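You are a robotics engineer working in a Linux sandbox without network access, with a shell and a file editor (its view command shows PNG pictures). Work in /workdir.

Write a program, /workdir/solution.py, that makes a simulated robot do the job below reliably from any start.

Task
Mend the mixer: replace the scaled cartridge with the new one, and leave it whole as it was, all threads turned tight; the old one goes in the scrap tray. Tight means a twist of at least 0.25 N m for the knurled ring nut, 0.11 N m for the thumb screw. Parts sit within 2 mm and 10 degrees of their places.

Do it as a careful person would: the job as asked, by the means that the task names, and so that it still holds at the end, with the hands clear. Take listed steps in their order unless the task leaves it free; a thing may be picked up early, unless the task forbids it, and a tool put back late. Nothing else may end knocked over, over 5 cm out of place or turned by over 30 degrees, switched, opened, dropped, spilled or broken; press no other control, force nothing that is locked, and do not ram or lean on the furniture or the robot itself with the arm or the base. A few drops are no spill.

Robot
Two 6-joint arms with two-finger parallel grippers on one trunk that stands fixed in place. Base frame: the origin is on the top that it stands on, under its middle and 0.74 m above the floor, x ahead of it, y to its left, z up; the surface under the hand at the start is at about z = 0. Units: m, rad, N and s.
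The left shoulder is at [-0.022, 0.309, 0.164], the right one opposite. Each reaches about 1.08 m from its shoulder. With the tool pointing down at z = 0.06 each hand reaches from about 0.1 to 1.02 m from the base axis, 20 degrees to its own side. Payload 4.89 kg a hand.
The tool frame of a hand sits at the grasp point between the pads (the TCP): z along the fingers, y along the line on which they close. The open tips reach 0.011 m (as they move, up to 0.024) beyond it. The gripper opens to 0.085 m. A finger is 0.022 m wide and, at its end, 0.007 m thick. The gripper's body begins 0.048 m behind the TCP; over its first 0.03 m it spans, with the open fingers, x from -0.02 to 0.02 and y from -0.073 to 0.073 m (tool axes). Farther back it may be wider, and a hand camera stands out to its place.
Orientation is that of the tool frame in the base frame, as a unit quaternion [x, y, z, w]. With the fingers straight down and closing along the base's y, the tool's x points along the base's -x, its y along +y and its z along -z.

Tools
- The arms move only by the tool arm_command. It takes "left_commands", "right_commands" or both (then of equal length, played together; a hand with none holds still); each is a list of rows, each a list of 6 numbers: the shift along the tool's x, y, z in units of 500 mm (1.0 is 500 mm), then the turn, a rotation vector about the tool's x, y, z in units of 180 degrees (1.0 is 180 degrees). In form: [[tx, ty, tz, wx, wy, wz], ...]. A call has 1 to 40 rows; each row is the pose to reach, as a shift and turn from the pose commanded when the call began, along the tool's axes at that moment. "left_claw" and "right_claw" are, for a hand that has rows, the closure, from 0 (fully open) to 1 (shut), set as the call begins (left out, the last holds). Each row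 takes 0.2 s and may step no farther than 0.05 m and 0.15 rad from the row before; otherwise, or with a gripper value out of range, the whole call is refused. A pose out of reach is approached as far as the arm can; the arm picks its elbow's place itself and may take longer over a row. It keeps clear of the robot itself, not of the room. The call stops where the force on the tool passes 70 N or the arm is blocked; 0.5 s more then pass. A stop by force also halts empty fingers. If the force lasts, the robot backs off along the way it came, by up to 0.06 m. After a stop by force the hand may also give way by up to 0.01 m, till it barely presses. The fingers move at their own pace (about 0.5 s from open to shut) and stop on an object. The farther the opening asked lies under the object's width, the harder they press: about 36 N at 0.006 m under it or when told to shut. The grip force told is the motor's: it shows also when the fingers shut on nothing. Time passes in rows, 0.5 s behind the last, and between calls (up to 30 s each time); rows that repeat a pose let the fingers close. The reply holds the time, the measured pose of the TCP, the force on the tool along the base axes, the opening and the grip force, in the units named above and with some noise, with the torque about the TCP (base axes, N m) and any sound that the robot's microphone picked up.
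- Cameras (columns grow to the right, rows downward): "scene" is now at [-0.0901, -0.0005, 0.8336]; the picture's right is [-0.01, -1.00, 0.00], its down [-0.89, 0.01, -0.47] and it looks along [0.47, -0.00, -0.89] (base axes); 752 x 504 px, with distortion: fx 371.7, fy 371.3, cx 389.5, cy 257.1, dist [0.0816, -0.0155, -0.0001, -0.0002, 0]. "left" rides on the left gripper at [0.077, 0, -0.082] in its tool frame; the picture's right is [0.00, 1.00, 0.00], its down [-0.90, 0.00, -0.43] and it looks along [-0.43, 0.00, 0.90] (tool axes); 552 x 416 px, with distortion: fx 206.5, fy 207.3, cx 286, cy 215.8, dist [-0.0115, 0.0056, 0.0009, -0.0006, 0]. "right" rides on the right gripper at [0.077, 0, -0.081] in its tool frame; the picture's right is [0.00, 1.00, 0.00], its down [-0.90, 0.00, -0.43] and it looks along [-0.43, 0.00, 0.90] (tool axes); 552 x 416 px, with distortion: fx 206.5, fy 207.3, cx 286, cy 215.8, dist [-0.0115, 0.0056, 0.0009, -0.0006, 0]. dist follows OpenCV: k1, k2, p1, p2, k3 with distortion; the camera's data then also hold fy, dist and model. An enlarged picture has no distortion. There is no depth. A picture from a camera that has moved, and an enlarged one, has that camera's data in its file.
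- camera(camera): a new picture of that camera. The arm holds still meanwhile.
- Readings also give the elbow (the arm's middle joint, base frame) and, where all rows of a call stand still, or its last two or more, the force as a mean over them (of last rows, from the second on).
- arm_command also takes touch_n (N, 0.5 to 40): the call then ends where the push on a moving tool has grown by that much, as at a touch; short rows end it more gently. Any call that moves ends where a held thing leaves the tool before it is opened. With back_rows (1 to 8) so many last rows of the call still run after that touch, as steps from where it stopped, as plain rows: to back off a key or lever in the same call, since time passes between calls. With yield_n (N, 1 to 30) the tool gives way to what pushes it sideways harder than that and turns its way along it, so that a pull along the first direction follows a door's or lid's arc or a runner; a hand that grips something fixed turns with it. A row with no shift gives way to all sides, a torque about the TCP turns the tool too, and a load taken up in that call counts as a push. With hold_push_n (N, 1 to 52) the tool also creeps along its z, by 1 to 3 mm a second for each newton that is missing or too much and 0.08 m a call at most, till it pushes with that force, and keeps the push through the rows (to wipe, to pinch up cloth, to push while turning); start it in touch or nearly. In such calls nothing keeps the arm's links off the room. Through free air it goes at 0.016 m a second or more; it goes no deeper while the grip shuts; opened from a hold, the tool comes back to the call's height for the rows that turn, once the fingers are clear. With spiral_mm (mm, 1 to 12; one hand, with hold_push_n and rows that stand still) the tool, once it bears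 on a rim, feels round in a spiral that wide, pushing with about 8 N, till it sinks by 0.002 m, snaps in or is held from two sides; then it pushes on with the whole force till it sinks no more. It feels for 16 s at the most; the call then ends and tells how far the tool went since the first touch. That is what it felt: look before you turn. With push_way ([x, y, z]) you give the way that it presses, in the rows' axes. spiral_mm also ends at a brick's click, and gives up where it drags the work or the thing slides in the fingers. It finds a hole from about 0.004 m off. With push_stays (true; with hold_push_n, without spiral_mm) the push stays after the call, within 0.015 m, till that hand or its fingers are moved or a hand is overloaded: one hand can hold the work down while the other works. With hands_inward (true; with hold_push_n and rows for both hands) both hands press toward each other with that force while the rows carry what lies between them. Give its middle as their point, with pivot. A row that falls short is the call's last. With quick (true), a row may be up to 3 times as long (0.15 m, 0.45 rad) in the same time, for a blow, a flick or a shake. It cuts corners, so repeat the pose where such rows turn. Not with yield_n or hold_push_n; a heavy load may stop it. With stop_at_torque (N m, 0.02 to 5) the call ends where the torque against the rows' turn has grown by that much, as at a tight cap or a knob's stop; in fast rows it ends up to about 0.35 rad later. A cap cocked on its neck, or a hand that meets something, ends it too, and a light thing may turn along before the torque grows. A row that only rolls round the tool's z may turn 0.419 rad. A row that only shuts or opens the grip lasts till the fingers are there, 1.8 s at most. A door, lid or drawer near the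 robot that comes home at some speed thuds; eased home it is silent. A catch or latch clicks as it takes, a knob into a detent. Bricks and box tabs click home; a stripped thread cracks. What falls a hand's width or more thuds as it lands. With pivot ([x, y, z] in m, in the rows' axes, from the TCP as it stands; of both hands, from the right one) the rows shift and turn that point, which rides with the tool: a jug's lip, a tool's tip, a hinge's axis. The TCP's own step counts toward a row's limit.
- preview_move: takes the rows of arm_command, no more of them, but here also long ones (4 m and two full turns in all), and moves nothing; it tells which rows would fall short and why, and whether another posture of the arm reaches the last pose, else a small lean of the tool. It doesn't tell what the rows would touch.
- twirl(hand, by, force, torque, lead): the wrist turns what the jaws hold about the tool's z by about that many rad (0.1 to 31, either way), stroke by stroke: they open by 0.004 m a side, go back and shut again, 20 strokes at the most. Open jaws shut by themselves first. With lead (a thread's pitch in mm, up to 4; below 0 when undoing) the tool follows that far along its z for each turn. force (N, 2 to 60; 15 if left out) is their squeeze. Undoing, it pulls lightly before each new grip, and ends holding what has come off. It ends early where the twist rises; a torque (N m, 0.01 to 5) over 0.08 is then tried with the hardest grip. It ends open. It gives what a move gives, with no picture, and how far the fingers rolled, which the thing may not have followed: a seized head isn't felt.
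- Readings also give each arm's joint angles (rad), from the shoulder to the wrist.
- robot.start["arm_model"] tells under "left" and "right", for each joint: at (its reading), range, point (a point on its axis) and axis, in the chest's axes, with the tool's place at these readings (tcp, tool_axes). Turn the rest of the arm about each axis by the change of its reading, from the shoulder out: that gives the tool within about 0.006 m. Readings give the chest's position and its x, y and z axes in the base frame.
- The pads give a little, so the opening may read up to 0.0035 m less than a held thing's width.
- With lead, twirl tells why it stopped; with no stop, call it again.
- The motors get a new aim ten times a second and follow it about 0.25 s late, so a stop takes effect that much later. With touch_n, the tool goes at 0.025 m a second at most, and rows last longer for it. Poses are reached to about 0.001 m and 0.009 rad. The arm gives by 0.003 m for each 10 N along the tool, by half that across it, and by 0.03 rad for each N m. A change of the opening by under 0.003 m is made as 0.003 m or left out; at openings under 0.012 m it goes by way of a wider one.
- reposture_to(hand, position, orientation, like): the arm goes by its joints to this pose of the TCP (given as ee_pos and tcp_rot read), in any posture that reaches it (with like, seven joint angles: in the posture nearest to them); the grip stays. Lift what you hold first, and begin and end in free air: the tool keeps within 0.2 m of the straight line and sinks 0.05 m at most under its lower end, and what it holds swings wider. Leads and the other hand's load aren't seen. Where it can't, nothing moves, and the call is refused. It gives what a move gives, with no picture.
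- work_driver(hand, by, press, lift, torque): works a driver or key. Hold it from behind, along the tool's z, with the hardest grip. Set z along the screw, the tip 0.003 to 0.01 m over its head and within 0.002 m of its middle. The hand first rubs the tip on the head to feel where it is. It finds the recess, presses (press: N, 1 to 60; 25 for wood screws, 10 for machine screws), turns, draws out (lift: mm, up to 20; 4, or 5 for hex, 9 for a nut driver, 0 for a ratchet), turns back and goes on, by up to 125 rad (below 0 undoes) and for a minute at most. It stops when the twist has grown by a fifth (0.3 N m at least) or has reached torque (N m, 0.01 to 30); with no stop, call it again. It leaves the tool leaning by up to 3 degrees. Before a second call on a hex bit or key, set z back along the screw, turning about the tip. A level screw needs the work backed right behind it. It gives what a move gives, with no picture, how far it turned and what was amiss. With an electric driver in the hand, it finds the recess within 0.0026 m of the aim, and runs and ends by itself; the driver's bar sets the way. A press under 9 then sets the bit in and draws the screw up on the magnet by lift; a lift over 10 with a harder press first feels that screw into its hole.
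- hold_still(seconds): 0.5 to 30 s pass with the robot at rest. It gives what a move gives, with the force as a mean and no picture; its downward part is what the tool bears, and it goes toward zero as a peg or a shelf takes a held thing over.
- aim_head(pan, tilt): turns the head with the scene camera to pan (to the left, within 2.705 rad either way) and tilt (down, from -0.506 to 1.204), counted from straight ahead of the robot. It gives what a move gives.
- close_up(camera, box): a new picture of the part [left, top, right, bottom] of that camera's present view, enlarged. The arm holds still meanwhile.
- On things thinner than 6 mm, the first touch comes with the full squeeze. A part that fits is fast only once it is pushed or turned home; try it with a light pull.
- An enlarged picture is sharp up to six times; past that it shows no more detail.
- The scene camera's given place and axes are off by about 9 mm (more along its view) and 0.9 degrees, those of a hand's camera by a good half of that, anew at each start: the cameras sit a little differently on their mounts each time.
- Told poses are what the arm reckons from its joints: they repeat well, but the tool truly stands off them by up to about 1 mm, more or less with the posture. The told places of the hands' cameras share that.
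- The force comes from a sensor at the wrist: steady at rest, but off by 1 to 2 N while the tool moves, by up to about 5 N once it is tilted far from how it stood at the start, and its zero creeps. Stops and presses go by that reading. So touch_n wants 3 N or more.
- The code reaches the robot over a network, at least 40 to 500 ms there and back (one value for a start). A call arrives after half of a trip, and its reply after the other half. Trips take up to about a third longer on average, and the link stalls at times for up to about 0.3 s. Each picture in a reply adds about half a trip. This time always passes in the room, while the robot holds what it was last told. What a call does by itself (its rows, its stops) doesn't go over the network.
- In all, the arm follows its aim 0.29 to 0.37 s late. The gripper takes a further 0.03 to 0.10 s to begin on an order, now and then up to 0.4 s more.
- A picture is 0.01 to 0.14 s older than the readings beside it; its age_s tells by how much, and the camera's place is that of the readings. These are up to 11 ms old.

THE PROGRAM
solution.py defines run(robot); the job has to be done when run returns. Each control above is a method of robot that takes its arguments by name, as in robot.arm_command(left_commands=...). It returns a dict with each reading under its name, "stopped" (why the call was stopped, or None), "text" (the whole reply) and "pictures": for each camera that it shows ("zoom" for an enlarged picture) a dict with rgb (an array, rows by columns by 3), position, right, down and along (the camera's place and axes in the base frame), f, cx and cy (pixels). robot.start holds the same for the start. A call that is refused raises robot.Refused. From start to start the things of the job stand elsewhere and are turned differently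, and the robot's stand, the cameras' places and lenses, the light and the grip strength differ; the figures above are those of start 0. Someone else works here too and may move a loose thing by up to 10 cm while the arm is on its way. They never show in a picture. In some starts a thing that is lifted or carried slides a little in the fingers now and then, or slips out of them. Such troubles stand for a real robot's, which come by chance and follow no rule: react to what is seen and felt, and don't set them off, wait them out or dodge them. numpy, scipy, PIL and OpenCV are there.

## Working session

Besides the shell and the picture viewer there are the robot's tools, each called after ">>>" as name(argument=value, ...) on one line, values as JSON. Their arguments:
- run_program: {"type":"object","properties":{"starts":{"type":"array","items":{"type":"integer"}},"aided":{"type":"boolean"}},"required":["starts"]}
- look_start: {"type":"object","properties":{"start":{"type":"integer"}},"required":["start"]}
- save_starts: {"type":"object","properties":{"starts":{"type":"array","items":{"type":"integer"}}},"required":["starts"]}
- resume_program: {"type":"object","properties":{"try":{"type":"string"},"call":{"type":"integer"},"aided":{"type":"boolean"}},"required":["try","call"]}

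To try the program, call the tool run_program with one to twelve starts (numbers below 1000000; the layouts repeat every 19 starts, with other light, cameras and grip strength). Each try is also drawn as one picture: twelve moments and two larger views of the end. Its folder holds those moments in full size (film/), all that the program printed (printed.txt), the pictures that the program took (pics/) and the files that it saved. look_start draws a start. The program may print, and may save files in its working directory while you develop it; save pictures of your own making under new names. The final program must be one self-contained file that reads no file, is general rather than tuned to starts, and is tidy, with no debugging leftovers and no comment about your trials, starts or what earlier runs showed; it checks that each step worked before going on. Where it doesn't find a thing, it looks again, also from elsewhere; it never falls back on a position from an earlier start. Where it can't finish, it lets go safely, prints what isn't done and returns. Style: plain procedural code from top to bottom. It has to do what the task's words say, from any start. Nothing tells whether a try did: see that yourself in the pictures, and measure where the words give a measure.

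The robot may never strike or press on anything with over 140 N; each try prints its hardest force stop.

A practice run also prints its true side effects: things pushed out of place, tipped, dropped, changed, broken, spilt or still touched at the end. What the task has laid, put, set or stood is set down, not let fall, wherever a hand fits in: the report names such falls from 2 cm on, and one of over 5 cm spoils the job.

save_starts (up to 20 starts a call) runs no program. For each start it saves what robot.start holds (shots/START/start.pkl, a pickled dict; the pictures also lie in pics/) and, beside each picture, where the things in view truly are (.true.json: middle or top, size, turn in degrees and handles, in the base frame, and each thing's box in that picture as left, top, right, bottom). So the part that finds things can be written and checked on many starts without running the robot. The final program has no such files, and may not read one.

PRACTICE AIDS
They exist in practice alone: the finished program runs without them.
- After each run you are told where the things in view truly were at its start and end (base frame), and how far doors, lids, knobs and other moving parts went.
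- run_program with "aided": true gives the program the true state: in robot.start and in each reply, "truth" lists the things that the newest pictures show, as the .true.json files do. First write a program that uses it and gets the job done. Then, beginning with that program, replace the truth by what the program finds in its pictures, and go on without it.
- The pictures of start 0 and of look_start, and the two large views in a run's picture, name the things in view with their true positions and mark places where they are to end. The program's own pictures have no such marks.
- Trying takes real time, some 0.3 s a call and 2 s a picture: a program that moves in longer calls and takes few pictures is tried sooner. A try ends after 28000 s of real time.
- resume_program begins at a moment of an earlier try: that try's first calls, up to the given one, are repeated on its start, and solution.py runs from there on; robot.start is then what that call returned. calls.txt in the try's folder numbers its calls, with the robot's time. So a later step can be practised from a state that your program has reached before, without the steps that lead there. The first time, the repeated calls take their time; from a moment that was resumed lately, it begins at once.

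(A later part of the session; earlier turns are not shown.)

```bash
cd /workdir; cat src/d_finding.py
```

```text
# ---------------------------------------------------------------- finding things

def begin(robot):
    state.update(robot=robot, reading=robot.start, held=None, lost={}, bases={}, cameras={}, fixes={}, table={}, aligned=set())
    where.clear()
    for hand in SIDE:
        state['bases'][hand] = np.array(robot.start['arm_model'][hand]['point'][0][:2])
        state['fixes'][hand] = np.zeros(6)
        pic = robot.start['pictures'][hand]
        state['cameras'][hand] = pic, np.linalg.inv(tool(hand)) @ camera_frame(pic)


def from_hand(hand, pic):
    """A picture with its camera placed by the hand's reading and by how the camera was found to sit."""
    T = tool(hand) @ state['cameras'][hand][1]
    return corrected(dict(pic, right=T[:3, 0], down=T[:3, 1], along=T[:3, 2], position=T[:3, 3]), state['fixes'][hand])


def picture(camera):
    pic = call('camera', camera=camera)['pictures'][camera]
    pic = from_hand(camera, pic) if camera in SIDE else corrected(pic, state['fixes'][camera])
    if camera not in state['table']:
        pixels = project(pic, np.insert(grid((0.25, 0), 0.25, 0.02), 2, 0, 1))
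        state['table'][camera] = np.median(pick_pixels(pic['rgb'], pixels[inside(pic, pixels)]), 0) + 4
    return dict(pic, table=state['table'][camera])


def close_up(hand, point, half):
    """An enlarged picture of what lies within half of a point."""
    pic = from_hand(hand, state['cameras'][hand][0])
    size = np.array(pic['rgb'].shape[1::-1])
    span = size * np.clip(half / pixel_size(pic, point) / size[1], 0.09, 0.5)
    middle = np.clip(project(pic, point), span, size - span)
    box = [int(value) for value in np.r_[middle - span, middle + span]]
    return dict(from_hand(hand, call('close_up', camera=hand, box=box)['pictures']['zoom']), table=state['table'][hand])


def mixer_shape(whole):
    """The outline and the blocks of the mixer, in its own frame: whole, or without its lever."""
    top = [THINGS[name] for name in ('lever', 'thumb screw') if whole]
    edges = [THINGS['mixer']['edges']] + [moved(frame(z=thing['seat']), thing['edges']) for thing in top]
    return np.vstack(edges), THINGS['mixer']['blocks'] + [box + thing['seat'] * UP for thing in top for box in thing['blocks'][::2]]


def align_camera(hand):
    """Looks at the mixer from four sides, which tells both how the hand's camera sits and where the mixer stands."""
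    edges, blocks = mixer_shape(on_mixer('lever'))
    T = where['mixer']
    travel(hand, stand_at(hand, T[:3, 3] + 0.34 * UP) + 2.4 * TURNED, 0.085)
    score, T = search(picture(hand), edges, 0, grid(T[:2, 3], 0.06, 0.006), 0.006, yaw_of(T) + np.radians([-8, 0, 8]))
    if score < 0.2:
        raise Setback('the mixer is not where it seemed to be')
    pics, places = [], []
    for turn in (2.4, 0.8, -0.8, -2.4):
        travel(hand, stand_at(hand, T[:3, 3] + 0.275 * UP) + turn * TURNED)
        pics.append(close_up(hand, T[:3, 3] + 0.16 * UP, 0.085))
        places.append(search(pics[-1], edges, 0, grid(T[:2, 3], 0.021, 0.003), 0.003, [yaw_of(T)])[1][:2, 3])
    T = frame(*np.mean(places, 0), 0, yaw_of(T))
    shown = [edges[unhidden(pic, moved(T, edges), T, blocks)] for pic in pics]
    q, share = fit(lambda q: [(corrected(pic, q[:6]), moved(frame(q[6], q[7], 0, q[8]), part)) for pic, part in zip(pics, shown)],
                   [0] * 6 + [*T[:2, 3], yaw_of(T)], [0.004, 0.004, 0.01, 0.01, 0.01, 0.01, 0.01, 0.01, 0.05], (0.008, 0.005, 0.003, 0.002, 0.001, 0.001))
    if share < 0.35:
        raise Setback('the pictures of the mixer do not agree')
    state['fixes'][hand] = state['fixes'][hand] + q[:6]
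    state['aligned'].add(hand)
    return frame(q[6], q[7], 0, q[8])


def table_places(step=0.006):
    return np.stack(np.meshgrid(np.arange(-0.1, 0.8, step), np.arange(-0.7, 0.7, step)), -1).reshape(-1, 2)


def match(pic, name, level, places, step):
    """The best match (score, frame) of a thing that has its middle over one of these places."""
    edges, turns = THINGS[name]['edges'], THINGS[name]['turns']
    shift = frame(*-edges[:, :2].mean(0))
    score, T = search(pic, moved(shift, edges), level, places, step, np.arange(turns) * 2 * math.pi / turns)
    return score, T @ shift


def spot(pic, names, places, marked=None, least=0.25):
    """Looks for a thing in any of these lies, at those of the places that are marked in the picture, and notes where it is."""
    thing, matches = THINGS[names[0]], []
    marked = ~coloured(pic, 'table') if marked is None else marked
    if 'colour' in thing:
        marked = marked & coloured(pic, thing['colour'])
    width = 3 + 2 * int(0.014 / np.median(pixel_size(pic, np.insert(places, 2, 0, 1))))
    marked = cv2.dilate(marked.astype(np.uint8), np.ones((width, width))) > 0
    for name in names:
        middles = np.insert(places, 2, 0.5 * THINGS[name]['edges'][:, 2].max(), 1)
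        pixels = project(pic, middles)
        middles = middles[inside(pic, pixels) & pick_pixels(marked, pixels)]
        for other in where.keys() - set(names):
            middles = middles[unhidden(pic, middles, where[other], THINGS[other]['blocks'])]
        if len(middles):
            matches.append((*match(pic, name, 0, middles[:, :2], 0.006), name))
    score, T, name = max(matches, key=lambda entry: entry[0], default=(0, None, None))
    if score > least:
        where[name] = T
    return score > least


def turned_to_arrow(pic, T):
    """Of the four ways that a cartridge's square stem allows, the one in which its red arrow points along x."""
    arrow = np.array([(x, y * (0.0125 - x), 0.062) for x in np.linspace(0.0062, 0.0105, 5) for y in np.linspace(-0.55, 0.55, 5)])
    red, ways, scores = coloured(pic, 'red'), [T @ frame(yaw=k * math.pi / 2) for k in range(4)], []
    for way in ways:
        points = carry(way, arrow)
        points = points[unhidden(pic, points + 0.003 * UP, way, [column(0.007, 0.066, 0.087)])]
        scores.append(2 * pick_pixels(red, project(pic, points)).sum() - len(points))
    return ways[int(np.argmax(scores))]


def measure(hand, part):
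    """Measures where and how a part lies near where it is thought to be. Tells whether it is there."""
    thought = lie_of(part)
    middle, fits = middle_of(thought), []
    pic, level = close_up(hand, middle, 0.085 if part == 'lever' else 0.07), ground(middle)
    leeway = [0.003, 0.003, 0.004, 0.3, 0.1, 0.1] if level else [0.003, 0.003, 0.0003, 0.3, 0.001, 0.001]
    for name in lies(part):
        edges = THINGS[name]['edges']
        T = match(pic, name, level, grid(middle, 0.027, 0.003), 0.003)[1]
        if name.endswith('cartridge'):
            T = search(pic, edges, level, grid(T[:2, 3], 0.003, 0.003), 0.003, np.radians(np.arange(0, 90, 6)))[1]
        q, share = fit(lambda q: [(pic, moved(T @ frame(*q), edges))], [0] * 6, leeway, (0.002, 0.001, 0.001, 0.0007, 0.0005))
        fits.append((share + 0.03 * (name == thought), name, T @ frame(*q)))
    share, name, T = max(fits, key=lambda entry: entry[0])
    del where[thought]
    if share > 0.4:
        where[name] = turned_to_arrow(pic, T) if name.endswith('cartridge') else T
    else:
        state['lost'][part] = middle
    return share > 0.4


def measure_on_mixer(hand, name):
    """The frame of the topmost part in that of its seat, or None if it is not seen there."""
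    edges, T = THINGS[name]['edges'], seat(name)
    pic = close_up(hand, carry(T, edges[:, :3].mean(0)), 0.06 if name == 'lever' else 0.045)
    rise = sweep(pic, edges, [frame(z=T[2, 3] + z, yaw=yaw_of(T)) for z in np.arange(-0.002, 0.012, 0.001)], T[None, :2, 3], 0.0015)[0][1][2, 3] - T[2, 3]
    q, share = fit(lambda q: [(pic, moved(T @ frame(*q), edges))], [0, 0, rise, 0, 0, 0], [0.0004, 0.0004, 0.003, 0.05, 0.01, 0.01], (0.002, 0.001, 0.0007))
    if share < 0.3:
        return None
    return np.linalg.inv(T) @ turned_to_arrow(pic, T @ frame(*q)) if 'cartridge' in name else frame(*q)


def measure_in_hand():
    """Measures how the held part lies in the jaws: it may have slid along the pads or turned between them."""
    held = state['held']
    edges = THINGS[held['name']]['edges']
    pic = close_up(held['hand'], carry(tool(held['hand']) @ held['grasp'], edges[:, :3].mean(0)), 0.06 if 'lever' in held['name'] else 0.05)
    T, pads = tool(held['hand']), frame(z=PADS)

    def lying(q):
        return T @ pads @ frame(*q[:3], 0, q[3]) @ np.linalg.inv(pads) @ held['grasp'] @ frame(yaw=q[4])

    trials = [(x, 0, z, pitch, 0) for x in np.arange(-0.012, 0.013, 0.0015) for z in np.arange(-0.006, 0.01, 0.003) for pitch in np.arange(-0.3, 0.31, 0.1)]
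    poses = [lying(trial) for trial in trials]
    best = sweep(pic, edges[::2], poses, np.zeros((1, 2)), 0.002)[0][1]
    guess = trials[int(np.argmin([abs(pose - best).sum() for pose in poses]))]
    turn = 0.1 if held['name'].endswith('cartridge') else 1e-4
    firm, loose = [0.001, 0.0003, 0.0002, 0.002, turn], [0.003, 0.0003, 0.003, 0.1, turn]
    fits = [fit(lambda q: [(pic, moved(lying(q), edges))], start, leeway, (0.002, 0.0015, 0.001, 0.0007)) for start, leeway in (([0] * 5, firm), ([0] * 5, loose), (guess, loose))]
    q, share = fits[int(np.argmax([fits[0][1] + 0.1, fits[1][1], fits[2][1]]))]
    if share > 0.3:
        held['grasp'] = np.linalg.inv(T) @ lying(q)


def hands():
    """The hands in the order in which they are tried, each with its camera aligned."""
    for hand in SIDE:
        if hand not in state['aligned']:
            align_camera(hand)
        yield hand


def hover(hand, place, heights, side=0.0):
    """Takes the open hand over a place, with its camera as far as may be on the side away from the mixer. Tells whether it could."""
    away = place[:2] - where['mixer'][:2, 3]
    for height in heights:
        for turn in (0, 0.5, -0.5, 1, -1, 1.5, -1.5):
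            stand = stand_at(hand, (*place[:2], height), math.atan2(-away[1], -away[0]) + side + turn)
            if stand[1] > 0.2 and arm_room(hand, stand_frame(hand, stand), 0.085) > 0.02 and in_reach(hand, stand, 0.085):
                travel(hand, stand, 0.085)
                return True
    return False


def views(last):
    """Pictures in which to look for a thing, each with the pixels where it may be: the head's, then the hand's from several places."""
    park()
    pic = state['overview'] = picture('scene')
    yield pic, abs(tones(pic, 1.0) - tones(state['first view'], 1.0)).max(2) > 0.15
    round_mixer = where['mixer'][:3, 3] + circle(0.15, 0, count=4)[:, :3]
    for place in [last, *round_mixer, *np.array([(0.2, -0.3), (0.4, -0.2), (0.45, 0.2), (0.3, 0.55)])]:
        if hover('left', place, (0.3, 0.36)):
            pic = picture('left')
            yield pic, ~coloured(pic, 'table') & (np.arange(len(pic['rgb'])) < 0.57 * len(pic['rgb']))[:, None]


def seek(part):
    """Looks for a loose thing from afar, and then from close by at whatever may be it."""
    places = table_places()
    for pic, marked in views(state['lost'].get(part, where['mixer'][:3, 3])):
        for _ in range(3):
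            if not spot(pic, lies(part), places, marked, 0.15):
                break
            middle = middle_of(lie_of(part))
            if part == 'scrap tray' or next((measure(hand, part) for hand in hands() if hover(hand, middle, (0.16, 0.2, 0.24, 0.28))), False):
                return
            where.pop(lie_of(part), None)
            places = places[np.linalg.norm(places - middle[:2], axis=1) > 0.02]
    raise Setback(f'the {part} is nowhere to be seen')


def far_edge(pic):
    """How far ahead the table ends."""
    ahead = np.arange(0.3, 1.2, 0.01)
    points = np.stack(np.meshgrid(ahead, np.arange(-0.6, 0.6, 0.02), 0, indexing='ij'), -1)
    return ahead[pick_pixels(coloured(pic, 'table'), project(pic, points)).mean((1, 2)) > 0.2].max(initial=0)


def survey():
    where.clear()
    state['fixes']['scene'] = np.zeros(6)
    park()
    call('aim_head', pan=0.0, tilt=1.15)
    pic = picture('scene')
    places = table_places(0.012)
    ahead = places[(places[:, 0] > 0.08) & (abs(places[:, 1]) < 0.5)]
    score, rough = search(pic, mixer_shape(True)[0], 0, ahead, 0.012, np.arange(24) * math.pi / 12)
    card_score, card = search(pic, THINGS['leaflet']['edges'], 0, table_places(0.02), 0.02, np.radians(np.arange(-48, 49, 8)))
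    if min(score, card_score) < 0.2:
        raise Setback('the mixer and its leaflet are not to be seen')
    where.update({'leaflet': card, 'wall': frame(max(far_edge(pic) - 0.01, card[0, 3] + 0.1))})
    loose = ['scrap tray', 'new cartridge']
    for name in loose:
        spot(pic, [name], table_places())
    where['mixer'] = rough
    where.update({name: seat(name) for name in ('thumb screw', 'lever', 'shroud', 'ring nut', 'old cartridge')})
    mixer = align_camera('left')
    shift = (mixer - rough)[:3, 3]
    for name in where:
        where[name] = mixer @ frame(z=THINGS[name].get('seat', 0)) if name == 'mixer' or on_mixer(name) else frame(*shift) @ where[name]
    where.update({'trunk': frame(), **{hand + ' base': frame(*state['bases'][hand]) for hand in SIDE}})
    state['fixes']['scene'] = np.r_[shift @ camera_frame(pic)[:3, :3], 0, 0, 0]
    state['first view'] = state['overview'] = corrected(pic, state['fixes']['scene'])
    for name in loose:
        if name not in where:
            seek(name)


def look_round():
    """Looks with the head whether someone has moved the tray or the new cartridge."""
    pic = picture('scene')
    for name in ('scrap tray', 'new cartridge'):
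        if name in where and not on_mixer(name):
            last = where[name]
            if not spot(pic, [name], grid(last[:2, 3], 0.132, 0.006)) or np.linalg.norm((where[name] - last)[:2, 3]) < 0.015:
                where[name] = last
```

```bash
cd /workdir; cat src/e_job.py
```

```text
# ---------------------------------------------------------------- taking and setting down

LEAN = -0.52  # of a hand that is to tip a part by a quarter turn, or to keep clear of something


def grasp_frame(name, T, turn, lean):
    """The tool frame that grasps a part at T, with the fingertips just off the ground."""
    thing = THINGS[name]
    tips = 0.011 - 0.013 * (thing['width'] / 0.085) ** 2
    height = max(thing['grasp'] - PADS, tips * math.cos(lean) + 0.011 * abs(math.sin(lean)) + 0.0015)
    return frame(*T[:3, 3], yaw_of(T)) @ frame(0, 0, height, turn, lean) @ frame(z=PADS) @ FLIP


def serves(hand, name, turn, lean):
    """Tells whether a grasp lets a part be tipped into its next lie or, if it has none, be put where it belongs."""
    if 'next' in THINGS[name]:
        return lean < LEAN / 2 and (THINGS[name]['turns'] == 1 or math.cos(turn) > 0)
    seated = stand_at(hand, where['mixer'][:3, 3], yaw_of(where['mixer']) + turn)
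    return lean > LEAN / 2 and (name not in ('lever', 'new cartridge') or abs(seated[3] - seated[0]) < 2.8)


def grasp_stand(hand, name, T, any_grasp=True):
    """The best stand in which the hand grasps a part at T, or None: one that serves, with most room round the arm."""
    thing, now, options = THINGS[name], stand_now(hand), []
    for turn in now[3] - yaw_of(T) + np.arange(24) * math.pi / 12 if thing['turns'] == 1 else (0, math.pi):
        for lean in (0, LEAN):
            good, goal = serves(hand, name, turn, lean), grasp_frame(name, T, turn, lean)
            if good or any_grasp:
                gap = min(arm_room(hand, frame(z=z) @ goal, thing['opening'], [name], T[2, 3] + 0.008) for z in (0, 0.045))
                stand = stand_of(hand, goal)
                if gap > 0.006:
                    options.append((good, min(gap, 0.04) - 0.003 * abs(stand[3] - stand[0] - now[3] + now[0]), tuple(stand)))
    return next((np.array(stand) for *_, stand in sorted(options, reverse=True) if in_reach(hand, np.array(stand), thing['opening'])), None)


def grasp(hand, name, goal):
    """Lowers the open hand round a part and shuts it."""
    height = lower(hand, goal)
    if height < 0.005:
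        if height > 0.001:
            lift(hand, 0.002)
        if on_mixer(name):
            bring_to_centre(hand)
        else:
            jaws(hand, 0)
        if holds(hand, name):
            return
        jaws(hand, THINGS[name]['opening'])
    state['lost'][THINGS[name].get('part', name)] = where.pop(name)[:3, 3]
    lift(hand, 0.04)
    raise Setback(f'the fingers did not get the {name}')


def note_held(hand, name):
    """Notes how a part lies in the hand that has grasped it, and what it is to become when it is put down."""
    thing, T = THINGS[name], where.pop(name)
    if thing['turns'] == 1 and 'next' in thing:
        T = T @ frame(yaw=yaw_of(tool(hand)) - yaw_of(T))
    relative = np.linalg.inv(tool(hand)) @ T
    relative[1, 3] = 0
    good = serves(hand, name, yaw_of(np.linalg.inv(relative)), lean_of(tool(hand)))
    held = state['held'] = {'hand': hand, 'name': name, 'grasp': relative, 'serves': good, 'becomes': name, 'tip': np.eye(4)}
    if good and 'next' in thing:
        held.update(becomes=thing['next'], tip=THINGS[thing['next']].get('rest', np.eye(4)) @ np.linalg.inv(thing['rest']))


def take_from_table(hand, part):
    """Picks a part off the table. Tells whether this hand could get at it."""
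    measured = False
    for _ in range(8):
        if not lie_of(part):
            seek(part)
        name = lie_of(part)
        stand = grasp_stand(hand, name, where[name])
        if stand is None:
            return False
        goal = stand_frame(hand, stand)
        if measured and math.dist(goal[:2, 3], read(hand, 'ee_pos')[:2]) < 0.005 and abs(stand - stand_now(hand))[3:].max() < 0.1:
            grasp(hand, name, goal)
            note_held(hand, name)
            lift(hand, 0.025)
            return True
        travel(hand, stand + 0.045 * HIGHER, THINGS[name]['opening'])
        measured = measure(hand, part)
    raise Setback(f'the {part} could not be measured')


def holding(goal):
    """The tool frame that puts the held part at the frame goal."""
    return goal @ state['held']['tip'] @ np.linalg.inv(state['held']['grasp'])


def goal_at(hand, place, twist):
    """The frame at a place where the held part comes to be with the wrist turned so far from its middle."""
    return frame(*place, stand_at(hand, place)[3] + twist - yaw_of(holding(np.eye(4))))


def can_put(hand, goal, gap):
    T, opening = holding(goal), THINGS[state['held']['name']]['opening']
    return arm_room(hand, T, opening) > gap and in_reach(hand, stand_of(hand, T), None)


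def over(hand, goal, height):
    """Carries the held part over the frame goal, and returns the tool frame that would put it there."""
    travel(hand, stand_of(hand, holding(goal)) + height * HIGHER)
    measure_in_hand()
    return holding(goal)


def release(hand, T):
    held, state['held'] = state['held'], None
    where[held['becomes']] = T
    jaws(hand, THINGS[held['name']]['opening'])


def set_down(hand, goal):
    name = state['held']['name']
    if lower(hand, over(hand, goal, 0.045), 0.005, 0.006) > 0.008:
        lift(hand, 0.04)
        raise Setback(f'something is in the way of the {name}')
    release(hand, goal)
    lift(hand, 0.045)


def free_place(hand):
    """A frame on the bare table, near the mixer, where the held part can be set down and taken up again."""
    name, pic, places = state['held']['becomes'], state['overview'], table_places(0.02)
    bare = cv2.erode(coloured(pic, 'table').astype(np.uint8), np.ones((3, 3))) > 0
    for place in places[np.argsort(np.linalg.norm(places - where['mixer'][:2, 3], axis=1))]:
        if not 0.3 < np.linalg.norm(place - state['bases'][hand]) < 0.7 or room(np.array([(*place, 0, 0.02)])) < 0.06:
            continue
        for twist in (0, -math.pi / 2, math.pi / 2):
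            T = goal_at(hand, (*place, 0), twist)
            feet = hull(name, T) * (1, 1, 0, 0)
            pixels = project(pic, (feet[:, None, :3] + circle(0.04, 0, count=8)[:, :3]).reshape(-1, 3))
            if room(feet) > 0.06 and (inside(pic, pixels) & pick_pixels(bare, pixels)).mean() > 0.98:
                if can_put(hand, T, 0.035) and grasp_stand(hand, name, T, False) is not None:
                    return T
    raise Setback(f'there is no free place for the {name}')


def pick_up(part):
    """Takes a part from the table. One that lies askew or in a tight place is tipped or moved until it can be grasped as it should."""
    for _ in range(8):
        if not state['held'] and not any(take_from_table(hand, part) for hand in hands()):
            raise Setback(f'neither hand can get at the {part}')
        held = state['held']
        if held['serves'] and ('next' not in THINGS[held['name']] or held['becomes'] == 'thumb screw'):
            return
        set_down(held['hand'], free_place(held['hand']))
    raise Setback(f'the {part} does not come to stand upright')


# ---------------------------------------------------------------- work on the mixer

def stand_over(name, turn, rise=0.0):
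    """The stand in which the left hand grasps a part on the mixer, with the wrist turned so far from its middle."""
    return stand_at('left', seat(name)[:3, 3] + (THINGS[name]['grasp'] + rise) * UP) + turn * TURNED


def rise_of(name):
    """How far over its seat a part on the mixer is."""
    return where[name][2, 3] - THINGS[name]['seat']


def look_at_mixer(name, height):
    """Looks at the topmost part from over it, and notes where it is. Tells whether it is there."""
    now = stand_now('left')
    stand = stand_over(name, np.clip(now[3] - now[0], -2.8, 2.8))
    travel('left', (*stand[:2], max(stand[2] + 0.03, height), *stand[3:]), THINGS[name]['opening'])
    T = measure_on_mixer('left', name)
    if T is not None:
        where[name] = seat(name) @ T
    return T is not None


def locate(part):
    """Finds a part again that was lost: on the mixer, if it was last there, or else on the table."""
    if not state['held'] and not lie_of(part):
        axis = where['mixer'][:3, 3]
        if math.dist(state['lost'].get(part, axis)[:2], axis[:2]) > 0.06 or not look_at_mixer(part, 0.275):
            seek(part)


def feel_axis():
    """Grips the thumb screw two ways, which draws the hand onto the mixer's axis."""
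    ways, levels = [], []
    for turn in (-STROKE / 2 + math.pi / 2, -STROKE / 2):
        stand = stand_over('thumb screw', turn)
        if ways:
            order('left', rows_for(0, math.pi / 2, 4))
        else:
            travel('left', stand + 0.03 * HIGHER, THINGS['thumb screw']['opening'])
        grasp('left', 'thumb screw', stand_frame('left', stand))
        ways.append(tool('left')[:2, 1])
        levels.append(ways[-1] @ read('left', 'ee_pos')[:2])
        jaws('left', THINGS['thumb screw']['opening'])
    shift = frame(*(np.linalg.solve(ways, levels) - where['mixer'][:2, 3]))
    if np.linalg.norm(shift[:3, 3]) > 0.004:
        raise Setback('the thumb screw is not where it was seen')
    where.update({name: shift @ T for name, T in where.items() if name == 'mixer' or on_mixer(name)})


def regrip(name, roll):
    jaws('left', THINGS[name]['opening'])
    order('left', rows_for(0, roll, math.ceil(abs(roll) / 0.41)))


def unscrew(name):
    """Turns a part until a light pull shows it free, and ends holding it."""
    thing, risen = THINGS[name], np.clip(rise_of(name), 0, THINGS[name]['thread'])
    stand = stand_over(name, -STROKE / 2, risen)
    if np.abs(stand - stand_now('left')).max() > 0.03:
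        travel('left', stand + 0.035 * HIGHER, thing['opening'])
    grasp('left', name, stand_frame('left', stand))
    for _ in range(12):
        rise = min(thing['pitch'] * STROKE / (2 * math.pi), thing['thread'] - risen)
        risen += rise
        order('left', rows_for(rise, -STROKE, 14) + rows_for(rise, -STROKE, 1) * 2)
        before = read('left', 'force')[2]
        if risen > 0.7 * thing['thread']:
            order('left', rows_for(0.003, 0, 2) + rows_for(0.003, 0, 1) * 2)
            if before - read('left', 'force')[2] < 3.5 and holds('left', name):
                return
            order('left', rows_for(-0.003, 0, 1))
        regrip(name, STROKE)
        jaws('left', 0)
    raise Setback(f'the {name} does not come off')


def loosen_screw():
    locate('thumb screw')
    feel_axis()
    unscrew('thumb screw')
    order('left', rows_for(-0.005, 0, 4), touch_n=3)
    jaws('left', THINGS['thumb screw']['opening'])
    lift('left', 0.02)


def take_from_mixer(name):
    thing = THINGS[name]
    if 'pitch' in thing:
        unscrew(name)
        where[name] = frame(z=thing['thread'] + 0.003) @ seat(name)
    else:
        now = stand_now('left')
        turn = np.clip(now[3] - now[0], -2.0, 2.0)
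        if name == 'lever':
            turn = near(yaw_of(seat(name)) - stand_over(name, 0)[0], 0, math.pi)
        stand = stand_over(name, turn, rise_of(name))
        travel('left', stand + 0.04 * HIGHER, thing['opening'])
        grasp('left', name, stand_frame('left', stand))
    note_held('left', name)
    if name == 'lever':
        where.pop('thumb screw', None)
    if order('left', rows_for(0.012, 0, 4), touch_n=40):
        release('left', seat(name))
        raise Setback(f'the {name} is stuck')
    lift('left', 0.2 - thing['seat'] if 'cartridge' not in name else 0.05)


def take(part):
    """Gets a part into a hand, and tells which."""
    locate(part)
    if on_mixer(part):
        take_from_mixer(part)
    else:
        pick_up(part)
    return state['held']['hand']


def take_off(part):
    locate(part)
    if on_mixer(part):
        take_from_mixer(part)
    if state['held']:
        look_round()
        set_down('left', free_place('left'))


def tray_place(hand):
    """A frame in the tray, as near to its middle as may be, where the held part can be set down."""
    for x, y in sorted(((x, y) for x in np.linspace(-0.045, 0.045, 7) for y in (-0.025, 0, 0.025)), key=lambda place: math.hypot(*place)):
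        place = carry(where['scrap tray'], (x, y, 0.004))
        for twist in sorted(np.linspace(-2.7, 2.7, 19), key=abs):
            T = goal_at(hand, place, twist)
            if math.dist(place[:2], state['bases'][hand]) > 0.23 and room(hull(state['held']['name'], T)) > 0.008 and can_put(hand, T, 0.012):
                return T
    raise Setback('the scrap tray is out of reach')


def scrap(part):
    locate(part)
    if state['held'] or on_mixer(part) or not in_tray(middle_of(lie_of(part))):
        hand = take(part)
        look_round()
        set_down(hand, tray_place(hand))
        if not measure(hand, part) or not in_tray(middle_of(lie_of(part))):
            raise Setback(f'the {part} is not seen in the tray')


def push(hand, force, rows=None, **options):
    """Presses straight down."""
    order(hand, rows or [STILL] * 6, hold_push_n=force, push_way=(-tool(hand)[2, :3]).tolist(), **options)


def slide_on(hand, name):
    """Lowers the held part onto its seat, or onto the mouth of its thread, and lets go of it there."""
    thing, keyed = THINGS[name], name in ('lever', 'new cartridge')
    goal = frame(z=thing.get('thread', 0)) @ seat(name)
    if not keyed:
        goals = [goal_at(hand, goal[:3, 3], twist) for twist in (STROKE / 2 if name == 'ring nut' else 0, -1.5, 1.5, -2.5, 2.5)]
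        goal = next((T for T in goals if in_reach(hand, stand_of(hand, holding(T)), None)), goals[0])
    T = over(hand, goal, max(0.207 - goal[2, 3], 0.03) if 'cartridge' not in name else thing['entry'] + 0.02)

    def height():
        return read(hand, 'ee_pos')[2] - T[2, 3]

    lower(hand, T, thing['entry'] - thing.get('thread', 0) + 0.004, 0.002)
    for remedy in ('spiral', 'wiggle', 'spiral', None):
        last = math.inf
        while last - height() > 0.002 and height() > 0.002:
            last = height()
            push(hand, 8)
        if height() < 0.003:
            push(hand, thing['push'])
            release(hand, goal)
            return lift(hand, 0.04)
        if remedy == 'spiral':
            push(hand, 8, [STILL] * 2, spiral_mm=4)
        elif remedy == 'wiggle' and keyed:
            push(hand, 6, [[0, 0, 0, 0, 0, 0.12 * math.sin(k * math.pi / 10) / math.pi] for k in range(1, 21)])
    lift(hand, thing['entry'] - height() + 0.015)
    raise Setback(f'the {name} does not go on')


def press_home(name):
    """Presses on a part with both fingertips, so that it snaps on."""
    now = stand_now('left')
    stand = stand_over(name, np.clip(now[3] - now[0], -2.8, 2.8), 0.018)
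    travel('left', stand + 0.015 * HIGHER, 0.034)
    lower('left', stand_frame('left', stand), 0.007, 0.003)
    push('left', 32)
    lift('left', 0.04)


def screw_down(name):
    """Runs a part down its thread, slowly toward the end, and turns it tight."""
    thing = THINGS[name]
    left = np.clip(rise_of(name), 0, thing['thread'])
    stand = stand_over(name, STROKE / 2, left)
    if np.abs(stand - stand_now('left')).max() > 0.03:
        travel('left', stand + 0.03 * HIGHER, thing['opening'])
    grasp('left', name, stand_frame('left', stand))
    for _ in range(9):
        sink = thing['pitch'] * STROKE / (2 * math.pi)
        seated = order('left', rows_for(-min(sink, left), STROKE, 14 if left > 1.3 * sink else 28), stop_at_torque=thing['drag'])
        left = max(left - sink, 0)
        if seated:
            break
        regrip(name, -STROKE)
        jaws('left', 0)
    jaws('left', thing['opening'])
    now = stand_now('left')
    if now[3] - now[0] < -0.8:
        order('left', rows_for(0, -2.0, 5))
    for twist in thing['twists']:
        if 'rose to the torque' in (call('twirl', hand='left', by=1.5, force=30, torque=twist, lead=thing['pitch'] * 1000)['stopped'] or ''):
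            return jaws('left', thing['opening'])
    raise Setback(f'the {name} does not get tight')


def check_seated(name):
    del where[name]
    state['lost'].pop(name, None)
    if not look_at_mixer(name, 0.232):
        raise Setback(f'the {name} is not seen on the mixer')
    turn = yaw_of(np.linalg.inv(seat(name)) @ where[name]) if name in ('lever', 'new cartridge') else 0
    if abs(rise_of(name)) > (0.0012 if name == 'shroud' else 0.002) or abs(turn) > 0.1:
        raise Setback(f'the {name} does not sit as it should')
    where[name] = seat(name)


def put_on(name):
    locate(name)
    if name != 'thumb screw' or not on_mixer(name):
        slide_on(take(name), name)
    if 'pitch' in THINGS[name]:
        screw_down(name)
    if name == 'shroud':
        press_home(name)
    check_seated(name)


# ---------------------------------------------------------------- the job

STEPS = [
    ('find the mixer, the scrap tray and the new cartridge', survey, ()),
    ('undo the thumb screw', loosen_screw, ()),
    ('take off the lever', take_off, ('lever',)),
    ('take off the shroud', take_off, ('shroud',)),
    ('take off the ring nut', take_off, ('ring nut',)),
    ('put the old cartridge in the scrap tray', scrap, ('old cartridge',)),
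    ('fit the new cartridge', put_on, ('new cartridge',)),
    ('fit the ring nut and turn it tight', put_on, ('ring nut',)),
    ('fit the shroud', put_on, ('shroud',)),
    ('fit the lever', put_on, ('lever',)),
    ('turn the thumb screw tight', put_on, ('thumb screw',))]


def get_clear():
    """Lifts the hands off whatever they have met."""
    for hand in SIDE:
        if read(hand, 'ee_pos')[2] < 0.26:
            if not state['held']:
                jaws(hand, min(read(hand, 'width') + 0.012, 0.085))
            lift(hand, 0.03)


def tidy_up():
    """Sets down what is still held, and parks the arms."""
    if state['held']:
        hand = state['held']['hand']
        set_down(hand, free_place(hand))
    park()


def attempt(words, step, arguments):
    """Does a step, and begins it anew after a setback. Tells whether it got done."""
    for tried in range(4):
        try:
            if tried:
                get_clear()
            step(*arguments)
            return True
        except (Setback, state['robot'].Refused) as reason:
            print(f'While trying to {words}: {reason}.')
    return False


def run(robot):
    begin(robot)
    left = list(STEPS)
    while left and attempt(*left[0]):
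        del left[0]
    attempt('get the hands clear', tidy_up, ())
    print('Not done: ' + '; '.join(words for words, *_ in left) + '.' if left else 'The mixer is mended.')
```

```bash
cd /workdir; cat dev/trace.py; cat dev/build.sh; cat dev/tr.sh; cat dev/ed.py; cat dev/util.py; ls; ls dev
```

```text
# ---- dev tracing
import pickle as _pk, time as _tm, functools as _ft
np.set_printoptions(precision=4, suppress=True, linewidth=200)
_LOG = []
def _say(*a):
    _LOG.append(' '.join(str(x) for x in a))
def _flush():
    open('trace.txt', 'w').write('\n'.join(_LOG) + '\n')
    _pk.dump(_DATA, open('data.pkl', 'wb'))
_DATA = []
_call = call
_N = [0]
_STD = ('time', 'left_', 'right_', 'chest', 'head pan')
def call(control, **a):
    r = _call(control, **a); _N[0] += 1
    hand = a.get('hand') or ('right' if 'right_commands' in a else 'left')
    opt = {k: (len(v) if k.endswith('commands') else round(v, 3) if isinstance(v, float) else v) for k, v in a.items()}
    opt = ' '.join(f"{k.replace('left_', '').replace('right_', 'R').replace('commands', 'n')}={v}" for k, v in opt.items())
    if 'left_ee_pos' in r:
        T = tool(hand)
        ex = ' | '.join(l for l in r['text'].split('\n') if l and not l.startswith(_STD) and l != r['stopped'] and 'joints allow' not in l)
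        _say(f"  #{_N[0]} t={r['time']} {control[:3]} {opt} p={np.round(T[:3,3]*1000,1)} y={math.degrees(yaw_of(T)):.1f}{f' l={math.degrees(lean_of(T)):.0f}' if abs(lean_of(T)) > .03 else ''} F={r[hand+'_force']} Tz={r[hand+'_wrist_torque'][2]} w={r[hand+'_width']} g={r[hand+'_grip_force']}", (r['stopped'] or '').replace('stopped in ','').replace(' (left hand)','').replace('the force on the tool changed by as much as was asked','TOUCH').split('; the commanded')[0][:150], ex[:250])
    elif control == 'preview_move':
        _say(f"  #{_N[0]} preview", r['text'][:150])
    else:
        tr = {t['name']: (t.get('centre') or t.get('top'), t['yaw'], t.get('tilt'), t.get('foot_top_z')) for t in r.get('truth', []) if t['name'] != 'leaflet'}
        _say(f"  #{_N[0]} {control} {a['camera']}", ' '.join(f"{k}:{np.round(np.array(v[0])*1000).astype(int)}y{v[1]:.0f}t{v[2] or 0:.0f}" for k, v in tr.items() if any(_SHORT.get(k, k) in s for s in _STACK_NAMES())))
        _DATA.append(dict(n=_N[0], where={k: v.copy() for k, v in where.items()}, held=dict(state['held']) if state['held'] else None, fixes=dict(state['fixes']), tools={h: tool(h) for h in SIDE}, camera=a['camera'], truth=r.get('truth'), caller=_STACK[-1] if _STACK else None))
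    return r
def _fmt(x):
    if isinstance(x, np.ndarray) and x.shape == (4, 4):
        return f"<{np.round(x[:3,3]*1000,1)} yaw {math.degrees(yaw_of(x)):.1f} tilt {math.degrees(math.acos(min(1,abs(x[2,2])))):.1f}>"
    if isinstance(x, tuple): return '(' + ', '.join(_fmt(v) for v in x) + ')'
    if isinstance(x, float): return f'{x:.4f}'
    if isinstance(x, dict): return '{..}'
    if isinstance(x, np.ndarray) and x.size > 12: return '[..]'
    return str(x)
_STACK = []
_SHORT = {'mixer lever': 'lever', 'chrome shroud': 'shroud', 'scaled cartridge': 'old cartridge', 'brass ring nut': 'ring nut'}
def _STACK_NAMES(): return {x for s in _STACK for x in s} | ({state['held']['name']} if state['held'] else set())
def _wrap(name, args=True):
    f = globals()[name]
    @_ft.wraps(f)
    def g(*a, **k):
        if args: _say(name, *[_fmt(x) for x in a if isinstance(x, str)])
        _STACK.append((name,) + tuple(x for x in a if isinstance(x, str)) + tuple(x[0] for x in a if isinstance(x, list) and isinstance(x[0], str)))
        try:
            r = f(*a, **k)
        except Setback as e:
            _say('  SETBACK in', name, e); raise
        finally:
            _STACK.pop()
        extra = ''
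        if name in ('measure', 'spot'):
            _l = lie_of(a[1] if name == 'measure' else THINGS[a[1][0]].get('part', a[1][0]))
            if _l: extra = _l + ' ' + _fmt(where[_l])
        if name == 'measure_in_hand': extra = _fmt(state['held']['grasp']) + ' world ' + _fmt(tool(state['held']['hand']) @ state['held']['grasp'])
        if name == 'feel_axis': extra = _fmt(where['mixer'])
        if r is not None or extra: _say('   ->', name, _fmt(r), extra)
        return r
    globals()[name] = g
for _n in 'align_camera spot seek measure measure_on_mixer measure_in_hand take_from_table set_down free_place feel_axis unscrew take_from_mixer slide_on screw_down press_home check_seated hover'.split(): _wrap(_n)
for _n in 'fit search'.split(): _wrap(_n, False)
_run = run
def run(robot):
    try:
        _run(robot)
    finally:
        _flush()
        print('calls', _N[0], 'time', state['reading']['time'])
#!/bin/bash
cd /workdir; cat src/[a-e]_*.py > lib.py; cat lib.py "$@" > solution.py; python3 -m py_compile solution.py; wc -l lib.py
#!/bin/bash
# tr.sh run from-pattern [lines]
awk -v p="$2" 'f||$0~p{f=1;print}' /workdir/runs/$1/trace.txt | grep -v 'preview every' | sed 's/ g=[0-9.]*//; s/ arm / /; s/  */ /g; s/, /,/g; s/claw=/c/; s/hold_push_n/push/; s/touch_n=4 //' | cut -c1-${4:-170} | head -n ${3:-200}
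A='/workdir/src/a_vision.py';B='/workdir/src/b_things.py';C='/workdir/src/c_motion.py';D='/workdir/src/d_finding.py';J='/workdir/src/e_job.py';TR='/workdir/dev/trace.py'
def sub(f,a,b,n=1):
    s=open(f).read(); assert a in s,(f,a); open(f,'w').write(s.replace(a,b,n))
def func(f,name,text):
    """replace a whole top-level function"""
    import re
    s=open(f).read(); m=re.search(r'^def '+name+r'\(.*?(?=^\S|\Z)',s.replace('def '+name+'(','def '+name+'(',1),re.S|re.M)
    i=s.index('\ndef '+name+'(')+1; m=re.search(r'\n\n\n\S|\Z',s[i:]); j=i+m.start()
    open(f,'w').write(s[:i]+text.strip('\n')+(s[j:] if s[j:] else '\n'))
import json,glob,cv2,numpy as np,sys
def load(f):
    p=json.load(open(f[:-4]+'.json'))
    for k in ('position','right','down','along','dist'):
        if k in p: p[k]=np.array(p[k],float)
    p['rgb']=cv2.imread(f)[:,:,::-1].copy(); p['file']=f
    return p
def pics(run,kind='*'):
    d=sorted(glob.glob(f'/workdir/runs/{run}*'))[0]
    return [load(f) for f in sorted(glob.glob(f'{d}/pics/*_{kind}.png'))]
def pic(run,n):
    d=sorted(glob.glob(f'/workdir/runs/{run}*'))[0]
    return load(glob.glob(f'{d}/pics/{n:03d}_*.png')[0])
def tile(ims,cols,out='/workdir/m1.png',size=None):
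    if size: ims=[cv2.resize(i,size,interpolation=cv2.INTER_AREA) for i in ims]
    ims=list(ims)
    while len(ims)%cols: ims.append(ims[0]*0)
    cv2.imwrite(out,np.vstack([np.hstack(ims[i:i+cols]) for i in range(0,len(ims),cols)])[:,:,::-1])
sys.path.insert(0,'/workdir')
def draw(p,outline,scale=1,col=(0,255,0),im=None):
    from lib import project,facing
    if im is None: im=cv2.resize(p['rgb'],None,fx=scale,fy=scale,interpolation=cv2.INTER_CUBIC)
    for u,v in project(p,outline[facing(p,outline),:3]):
        if abs(u)<5000 and abs(v)<5000: cv2.circle(im,(int(round(((u+.5)*scale-.5)*16)),int(round(((v+.5)*scale-.5)*16))),16,col,-1,cv2.LINE_AA,4)
    return im
import pickle
def recs(run):
    """pictures of a traced run, corrected, with the trace's records"""
    from lib import corrected
    d=sorted(glob.glob(f'/workdir/runs/{run}*'))[0]
    D=pickle.load(open(d+'/data.pkl','rb'))
    F=[f for f in sorted(glob.glob(d+'/pics/*.png')) if not f.split('/')[-1].startswith('000')]
    assert len(F)==len(D),(len(F),len(D))
    for r,f in zip(D,F):
        p=load(f); r['raw']=p; r['pic']=corrected(p,r['fixes'].get(r['camera'],np.zeros(6)))
        r['true']={t['name']:t for t in r['truth'] or []}
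    return D
__pycache__
dev
lib.py
m1.png
m2.png
pics
runs
shots
solution.py
src
start0
t1.py
t2.py
t3.py
t4.py
t5.py
t6.py
t7.py
t8.py
t9.py
base.py
build.sh
e1.py
e10.py
e11.py
e12.py
e13.py
e14.py
e15.py
e16.py
e2.py
e3.py
e4.py
e5.py
e6.py
e7.py
e8.py
e9.py
ed.py
lib.sh
mk.sh
mont.py
slides.py
src_028
tr.sh
trace.py
truth.py
util.py
x1.py
x2.py
z.sh
```

```bash
cd /workdir; sed -i "s/'brass ring nut': 'ring nut'/'knurled ring nut': 'ring nut'/" dev/trace.py; dev/build.sh dev/trace.py; cat dev/truth.py
```

```text
1362 lib.py
import sys,pickle,numpy as np
# truth.py run name... : how the truth of things changes over the pictures
D=pickle.load(open(f'/workdir/runs/{sys.argv[1]}/data.pkl','rb')); last={}
for r in D:
    for t in r['truth'] or []:
        if any(k in t['name'] for k in sys.argv[2:]):
            c=np.array(t.get('centre') or t.get('top'))
            if t['name'] not in last or np.abs(c-last[t['name']]).max()>0.0025: print(r['n'],r['caller'],t['name'],c,t['yaw'],t.get('tilt'))
            last[t['name']]=c
```

>>> run_program(starts=[0,2,16], aided=true)

```text
start 0: the program ran to its end; ended at 607 s after 279 calls; force stops 0; side effects: none; picture: runs/029_start0/film.png
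truly, at the start (base frame, m): new cartridge middle [0.233, -0.302, 0.042], turned -6.0 degrees; mixer lever middle [0.245, -0.09, 0.188], turned -90.0 degrees; chrome shroud middle [0.245, -0.13, 0.161], turned -90.0 degrees; thumb screw middle [0.245, -0.13, 0.199], turned -90.0 degrees; scrap top [0.26, 0.16, 0.004], turned -90.0 degrees; leaflet middle [0.519, -0.174, 0.133], turned -98.0 degrees
truly, at the end (base frame, m): new cartridge middle [0.245, -0.13, 0.153], turned -90.0 degrees; mixer lever middle [0.245, -0.09, 0.187], turned -90.0 degrees; chrome shroud middle [0.245, -0.13, 0.161], turned 131.0 degrees; thumb screw middle [0.245, -0.13, 0.199], turned 47.0 degrees; scaled cartridge middle [0.26, 0.154, 0.046], turned 29.0 degrees; scrap top [0.26, 0.16, 0.004], turned -90.0 degrees
While trying to fit the ring nut and turn it tight: the fingers did not get the ring nut.
The mixer is mended.
calls 279 time 607.2

start 2: the program ran to its end; ended at 611 s after 259 calls; force stops 0; side effects: none; picture: runs/029_start2/film.png
truly, at the start (base frame, m): new cartridge middle [0.042, -0.172, 0.042], turned -144.0 degrees; mixer lever middle [0.145, 0.009, 0.188], turned -90.0 degrees; chrome shroud middle [0.145, -0.03, 0.161], turned -90.0 degrees; thumb screw middle [0.145, -0.03, 0.199], turned -90.0 degrees; scrap top [0.16, 0.26, 0.004], turned -90.0 degrees; leaflet middle [0.476, -0.072, 0.133], turned -79.0 degrees
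truly, at the end (base frame, m): new cartridge middle [0.145, -0.03, 0.153], turned -89.0 degrees; mixer lever middle [0.144, 0.01, 0.187], turned -89.0 degrees; chrome shroud middle [0.145, -0.03, 0.161], turned 61.0 degrees; thumb screw middle [0.145, -0.03, 0.199], turned 50.0 degrees; scaled cartridge middle [0.194, 0.229, 0.046], turned 90.0 degrees; scrap top [0.16, 0.26, 0.004], turned -90.0 degrees
While trying to turn the thumb screw tight: the thumb screw does not get tight.
While trying to turn the thumb screw tight: the thumb screw does not get tight.
The mixer is mended.
calls 259 time 611.4

start 16: the program ran to its end; ended at 619 s after 235 calls; force stops 0; side effects: none; picture: runs/029_start16/film.png
truly, at the start (base frame, m): new cartridge middle [0.285, -0.379, 0.042], turned 178.0 degrees; mixer lever middle [0.245, -0.09, 0.188], turned -90.0 degrees; chrome shroud middle [0.245, -0.13, 0.161], turned -90.0 degrees; thumb screw middle [0.245, -0.13, 0.199], turned -90.0 degrees; scrap top [0.26, 0.16, 0.004], turned -90.0 degrees; leaflet middle [0.444, -0.179, 0.133], turned -87.0 degrees
truly, at the end (base frame, m): new cartridge middle [0.245, -0.13, 0.153], turned -91.0 degrees; mixer lever middle [0.245, -0.09, 0.187], turned -91.0 degrees; chrome shroud middle [0.245, -0.13, 0.161], turned 174.0 degrees; thumb screw middle [0.245, -0.13, 0.199], turned 46.0 degrees; scaled cartridge middle [0.249, 0.152, 0.046], turned 27.0 degrees; scrap top [0.26, 0.16, 0.004], turned -90.0 degrees
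The mixer is mended.
calls 235 time 619.0
```

```bash
cd /workdir; grep -n SETBACK runs/029_start*/trace.txt; dev/tr.sh 029_start0 'slide_on left ring nut' 60 200
```

```text
runs/029_start0/trace.txt:257:  SETBACK in take_from_table the fingers did not get the ring nut
runs/029_start2/trace.txt:415:  SETBACK in screw_down the thumb screw does not get tight
runs/029_start2/trace.txt:433:  SETBACK in screw_down the thumb screw does not get tight
slide_on left ring nut
 #173 t=365.1 n=26 p=[ 305.9 -101.3 259.1] y=71.9 F=[0.1,0.4,-1.0] Tz=-0.03 w=0.05 
 #174 t=367.2 n=7 p=[ 245.3 -130.1 230.6] y=102.7 F=[0.2,0.3,-1.5] Tz=-0.01 w=0.05 
measure_in_hand
 #175 close_up left knurled ring nut:[ 246 -129 213]y115t0
 -> fit ([ 0.0003 -0.0001 -0.0001 -0.0003 0. ],0.9669) 
 -> fit ([ 0.0007 -0.0001 -0.0007 -0.0037 0. ],0.9670) 
 -> fit ([ 0.0007 -0.0001 -0.0007 -0.0037 0. ],0.9670) 
 -> measure_in_hand None <[ 0.2 -0.1 24.1] yaw -100.4 tilt 0.1> world <[ 245.5 -130.2 206.5] yaw -157.0 tilt 0.1>
 #176 t=372.2 n=19 p=[ 244.5 -130.4 180.4] y=102.3 F=[0.3,0.4,0.5] Tz=-0.01 w=0.05 row 19: TOUCH 
 #177 t=374.0 push=6 push_way=[0.0012540363670546445,0.001558045183310316,0.9999979999419983] n=6 p=[ 244.5 -130.4 180.3] y=102.3 F=[-0.4,1.1,5.0] Tz=0.01 w=0.05 
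 #178 t=375.9 n=2 c0.224 p=[ 244.5 -130.4 180.3] y=102.3 F=[0.2,0.4,0.5] Tz=-0.01 w=0.0664 
 #179 t=377.4 n=4 p=[ 244.4 -130.2 217.4] y=102.3 F=[0.5,0.1,-0.8] Tz=-0.01 w=0.0664 
screw_down ring nut
 #180 t=379.1 n=5 c0.224 p=[ 244.1 -130. 210.7] y=102.3 F=[0.5,0.0,-0.1] Tz=-0.01 w=0.0664 
 #181 t=381.5 n=9 p=[ 245.2 -130.2 179.7] y=102.3 F=[-0.4,0.4,1.1] Tz=0.0 w=0.0664 
 #182 t=383.4 n=2 c1.0 p=[ 244.8 -130.6 179.9] y=102.3 F=[-3.3,0.5,1.2] Tz=0.01 w=0.05 
 #183 t=386.8 stop_at_torque=0.12 n=14 p=[ 244.8 -130.3 178.9] y=141.5 F=[0.0,-0.1,0.7] Tz=0.0 w=0.05 
 #184 t=388.1 n=2 c0.224 p=[ 244.8 -130.3 178.8] y=141.5 F=[0.1,0.3,0.7] Tz=-0.01 w=0.0664 
 #185 t=391.5 n=14 p=[ 245.7 -130.3 178.1] y=102.6 F=[-0.1,-0.1,0.3] Tz=-0.01 w=0.0664 
 #186 t=393.4 n=2 c1.0 p=[ 244.7 -130.5 178.3] y=102.3 F=[-3.4,-0.5,0.8] Tz=-0.01 w=0.0508 
 #187 t=396.8 stop_at_torque=0.12 n=14 p=[ 245. -130.5 176.9] y=141.6 F=[-0.3,-0.7,0.5] Tz=0.01 w=0.0508 
 #188 t=398.1 n=2 c0.224 p=[ 245. -130.5 176.9] y=141.5 F=[0.1,0.7,0.5] Tz=0.0 w=0.0659 
 #189 t=401.5 n=14 p=[ 244.9 -130.5 177.4] y=102.5 F=[-0.6,0.0,-0.3] Tz=-0.01 w=0.0659 
 #190 t=402.8 n=2 c1.0 p=[ 244.7 -130.6 177. ] y=102.5 F=[-3.3,-0.5,-0.5] Tz=0.01 w=0.0508 
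 #191 t=406.2 stop_at_torque=0.12 n=14 p=[ 244.9 -130.2 175.7] y=141.5 F=[-0.7,-1.3,0.1] Tz=-0.04 w=0.0508 
 #192 t=407.6 n=2 c0.224 p=[ 244.9 -130.2 175.7] y=141.6 F=[0.1,0.0,0.1] Tz=-0.01 w=0.0664 
 #193 t=411.0 n=14 p=[ 245.2 -130.2 175.8] y=102.8 F=[-0.2,0.4,-0.4] Tz=-0.01 w=0.0664 
 #194 t=412.9 n=2 c1.0 p=[ 244.7 -130.5 175.8] y=102.7 F=[-4.3,-0.3,0.5] Tz=-0.02 w=0.0508 
 #195 t=415.9 stop_at_torque=0.12 n=28 p=[ 244.4 -129.9 175.2] y=-20.6 F=[0.2,-1.2,0.0] Tz=-0.28 w=0.05 row 13: the torque grew by the amount asked 
 #196 t=417.1 n=2 c0.224 p=[ 244.3 -129.8 175.2] y=-20.0 F=[0.3,0.3,0.0] Tz=-0.01 w=0.0664 
 #197 t=430.0 twi hand=left by=1.5 force=30 torque=0.38 lead=1.5 p=[ 244.3 -129.8 175.5] y=-28.5 F=[-0.2,0.4,0.2] Tz=-0.01 w=0.0748 the twist at the wrist rose to the torque asked for fingers rolled: 
 #198 t=431.2 n=2 c0.224 p=[ 244.3 -129.8 175.4] y=-28.5 F=[-0.2,0.9,-0.3] Tz=-0.01 w=0.0668 
check_seated ring nut
 #199 t=433.1 n=6 c0.224 p=[ 245.3 -130. 231.6] y=-28.5 F=[0.3,0.3,-0.9] Tz=-0.02 w=0.0668 
measure_on_mixer left ring nut
 #200 close_up left knurled ring nut:[ 245 -130 158]y94t0
 -> fit ([ 0.0002 0.0006 0.0005 -0.0001 0.0024 -0.0066],0.7734) 
 -> measure_on_mixer <[0.2 0.6 0.5] yaw -0.0 tilt 0.4> 
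take_from_table left shroud
 #202 t=437.4 n=16 c0.106 p=[419.2 159.4 69.7] y=31.6 F=[0.1,-0.5,0.1] Tz=0.0 w=0.0769 
measure left shroud
 #203 close_up left chrome shroud:[421 160 11]y-140t0
 -> search (0.6064,<[421. 160. 0.] yaw -0.0 tilt 0.0>) 
 -> fit ([-0.0003 -0.0003 0.0001 -0.0124 -0. 0. ],0.8389) 
 -> search (0.1777,<[414. 153. 0.] yaw -140.0 tilt 0.0>) 
 -> fit ([-0.0002 0.0003 0. 0.0574 -0. -0. ],0.3058) 
 -> search (0.3828,<[421. 160. 0.] yaw -0.0 tilt 0.0>) 
 -> fit ([-0.0007 -0.0004 0. -0.0349 -0. -0. ],0.7020) 
 -> measure True shroud <[420.7 159.7 0.1] yaw -0.7 tilt 0.0>
 #205 t=442.3 n=12 p=[421.7 159.7 24.5] y=31.6 F=[-0.1,0.5,0.7] Tz=-0.01 w=0.0764 
 #206 t=444.1 n=2 c1.0 p=[421.5 159.7 24.5] y=31.6 F=[-0.2,0.0,1.1] Tz=-0.02 w=0.0571 
 #207 t=445.2 n=2 p=[421.5 159.5 50.1] y=31.6 F=[-0.2,-0.6,-0.1] Tz=-0.02 w=0.0571 
 -> take_from_table True 
slide_on left shroud
 #209 t=449.8 n=18 p=[ 244.6 -130.4 231. ] y=-58.0 F=[0.1,0.4,-0.2] Tz=0.0 w=0.0571 
measure_in_hand
 #210 close_up left chrome shroud:[ 245 -130 217]y131t1
 -> fit ([ 0.0001 -0. -0. 0. 0. ],0.9352) 
 -> fit ([ 0.0002 -0. -0.0001 0.003 0. ],0.9351) 
```

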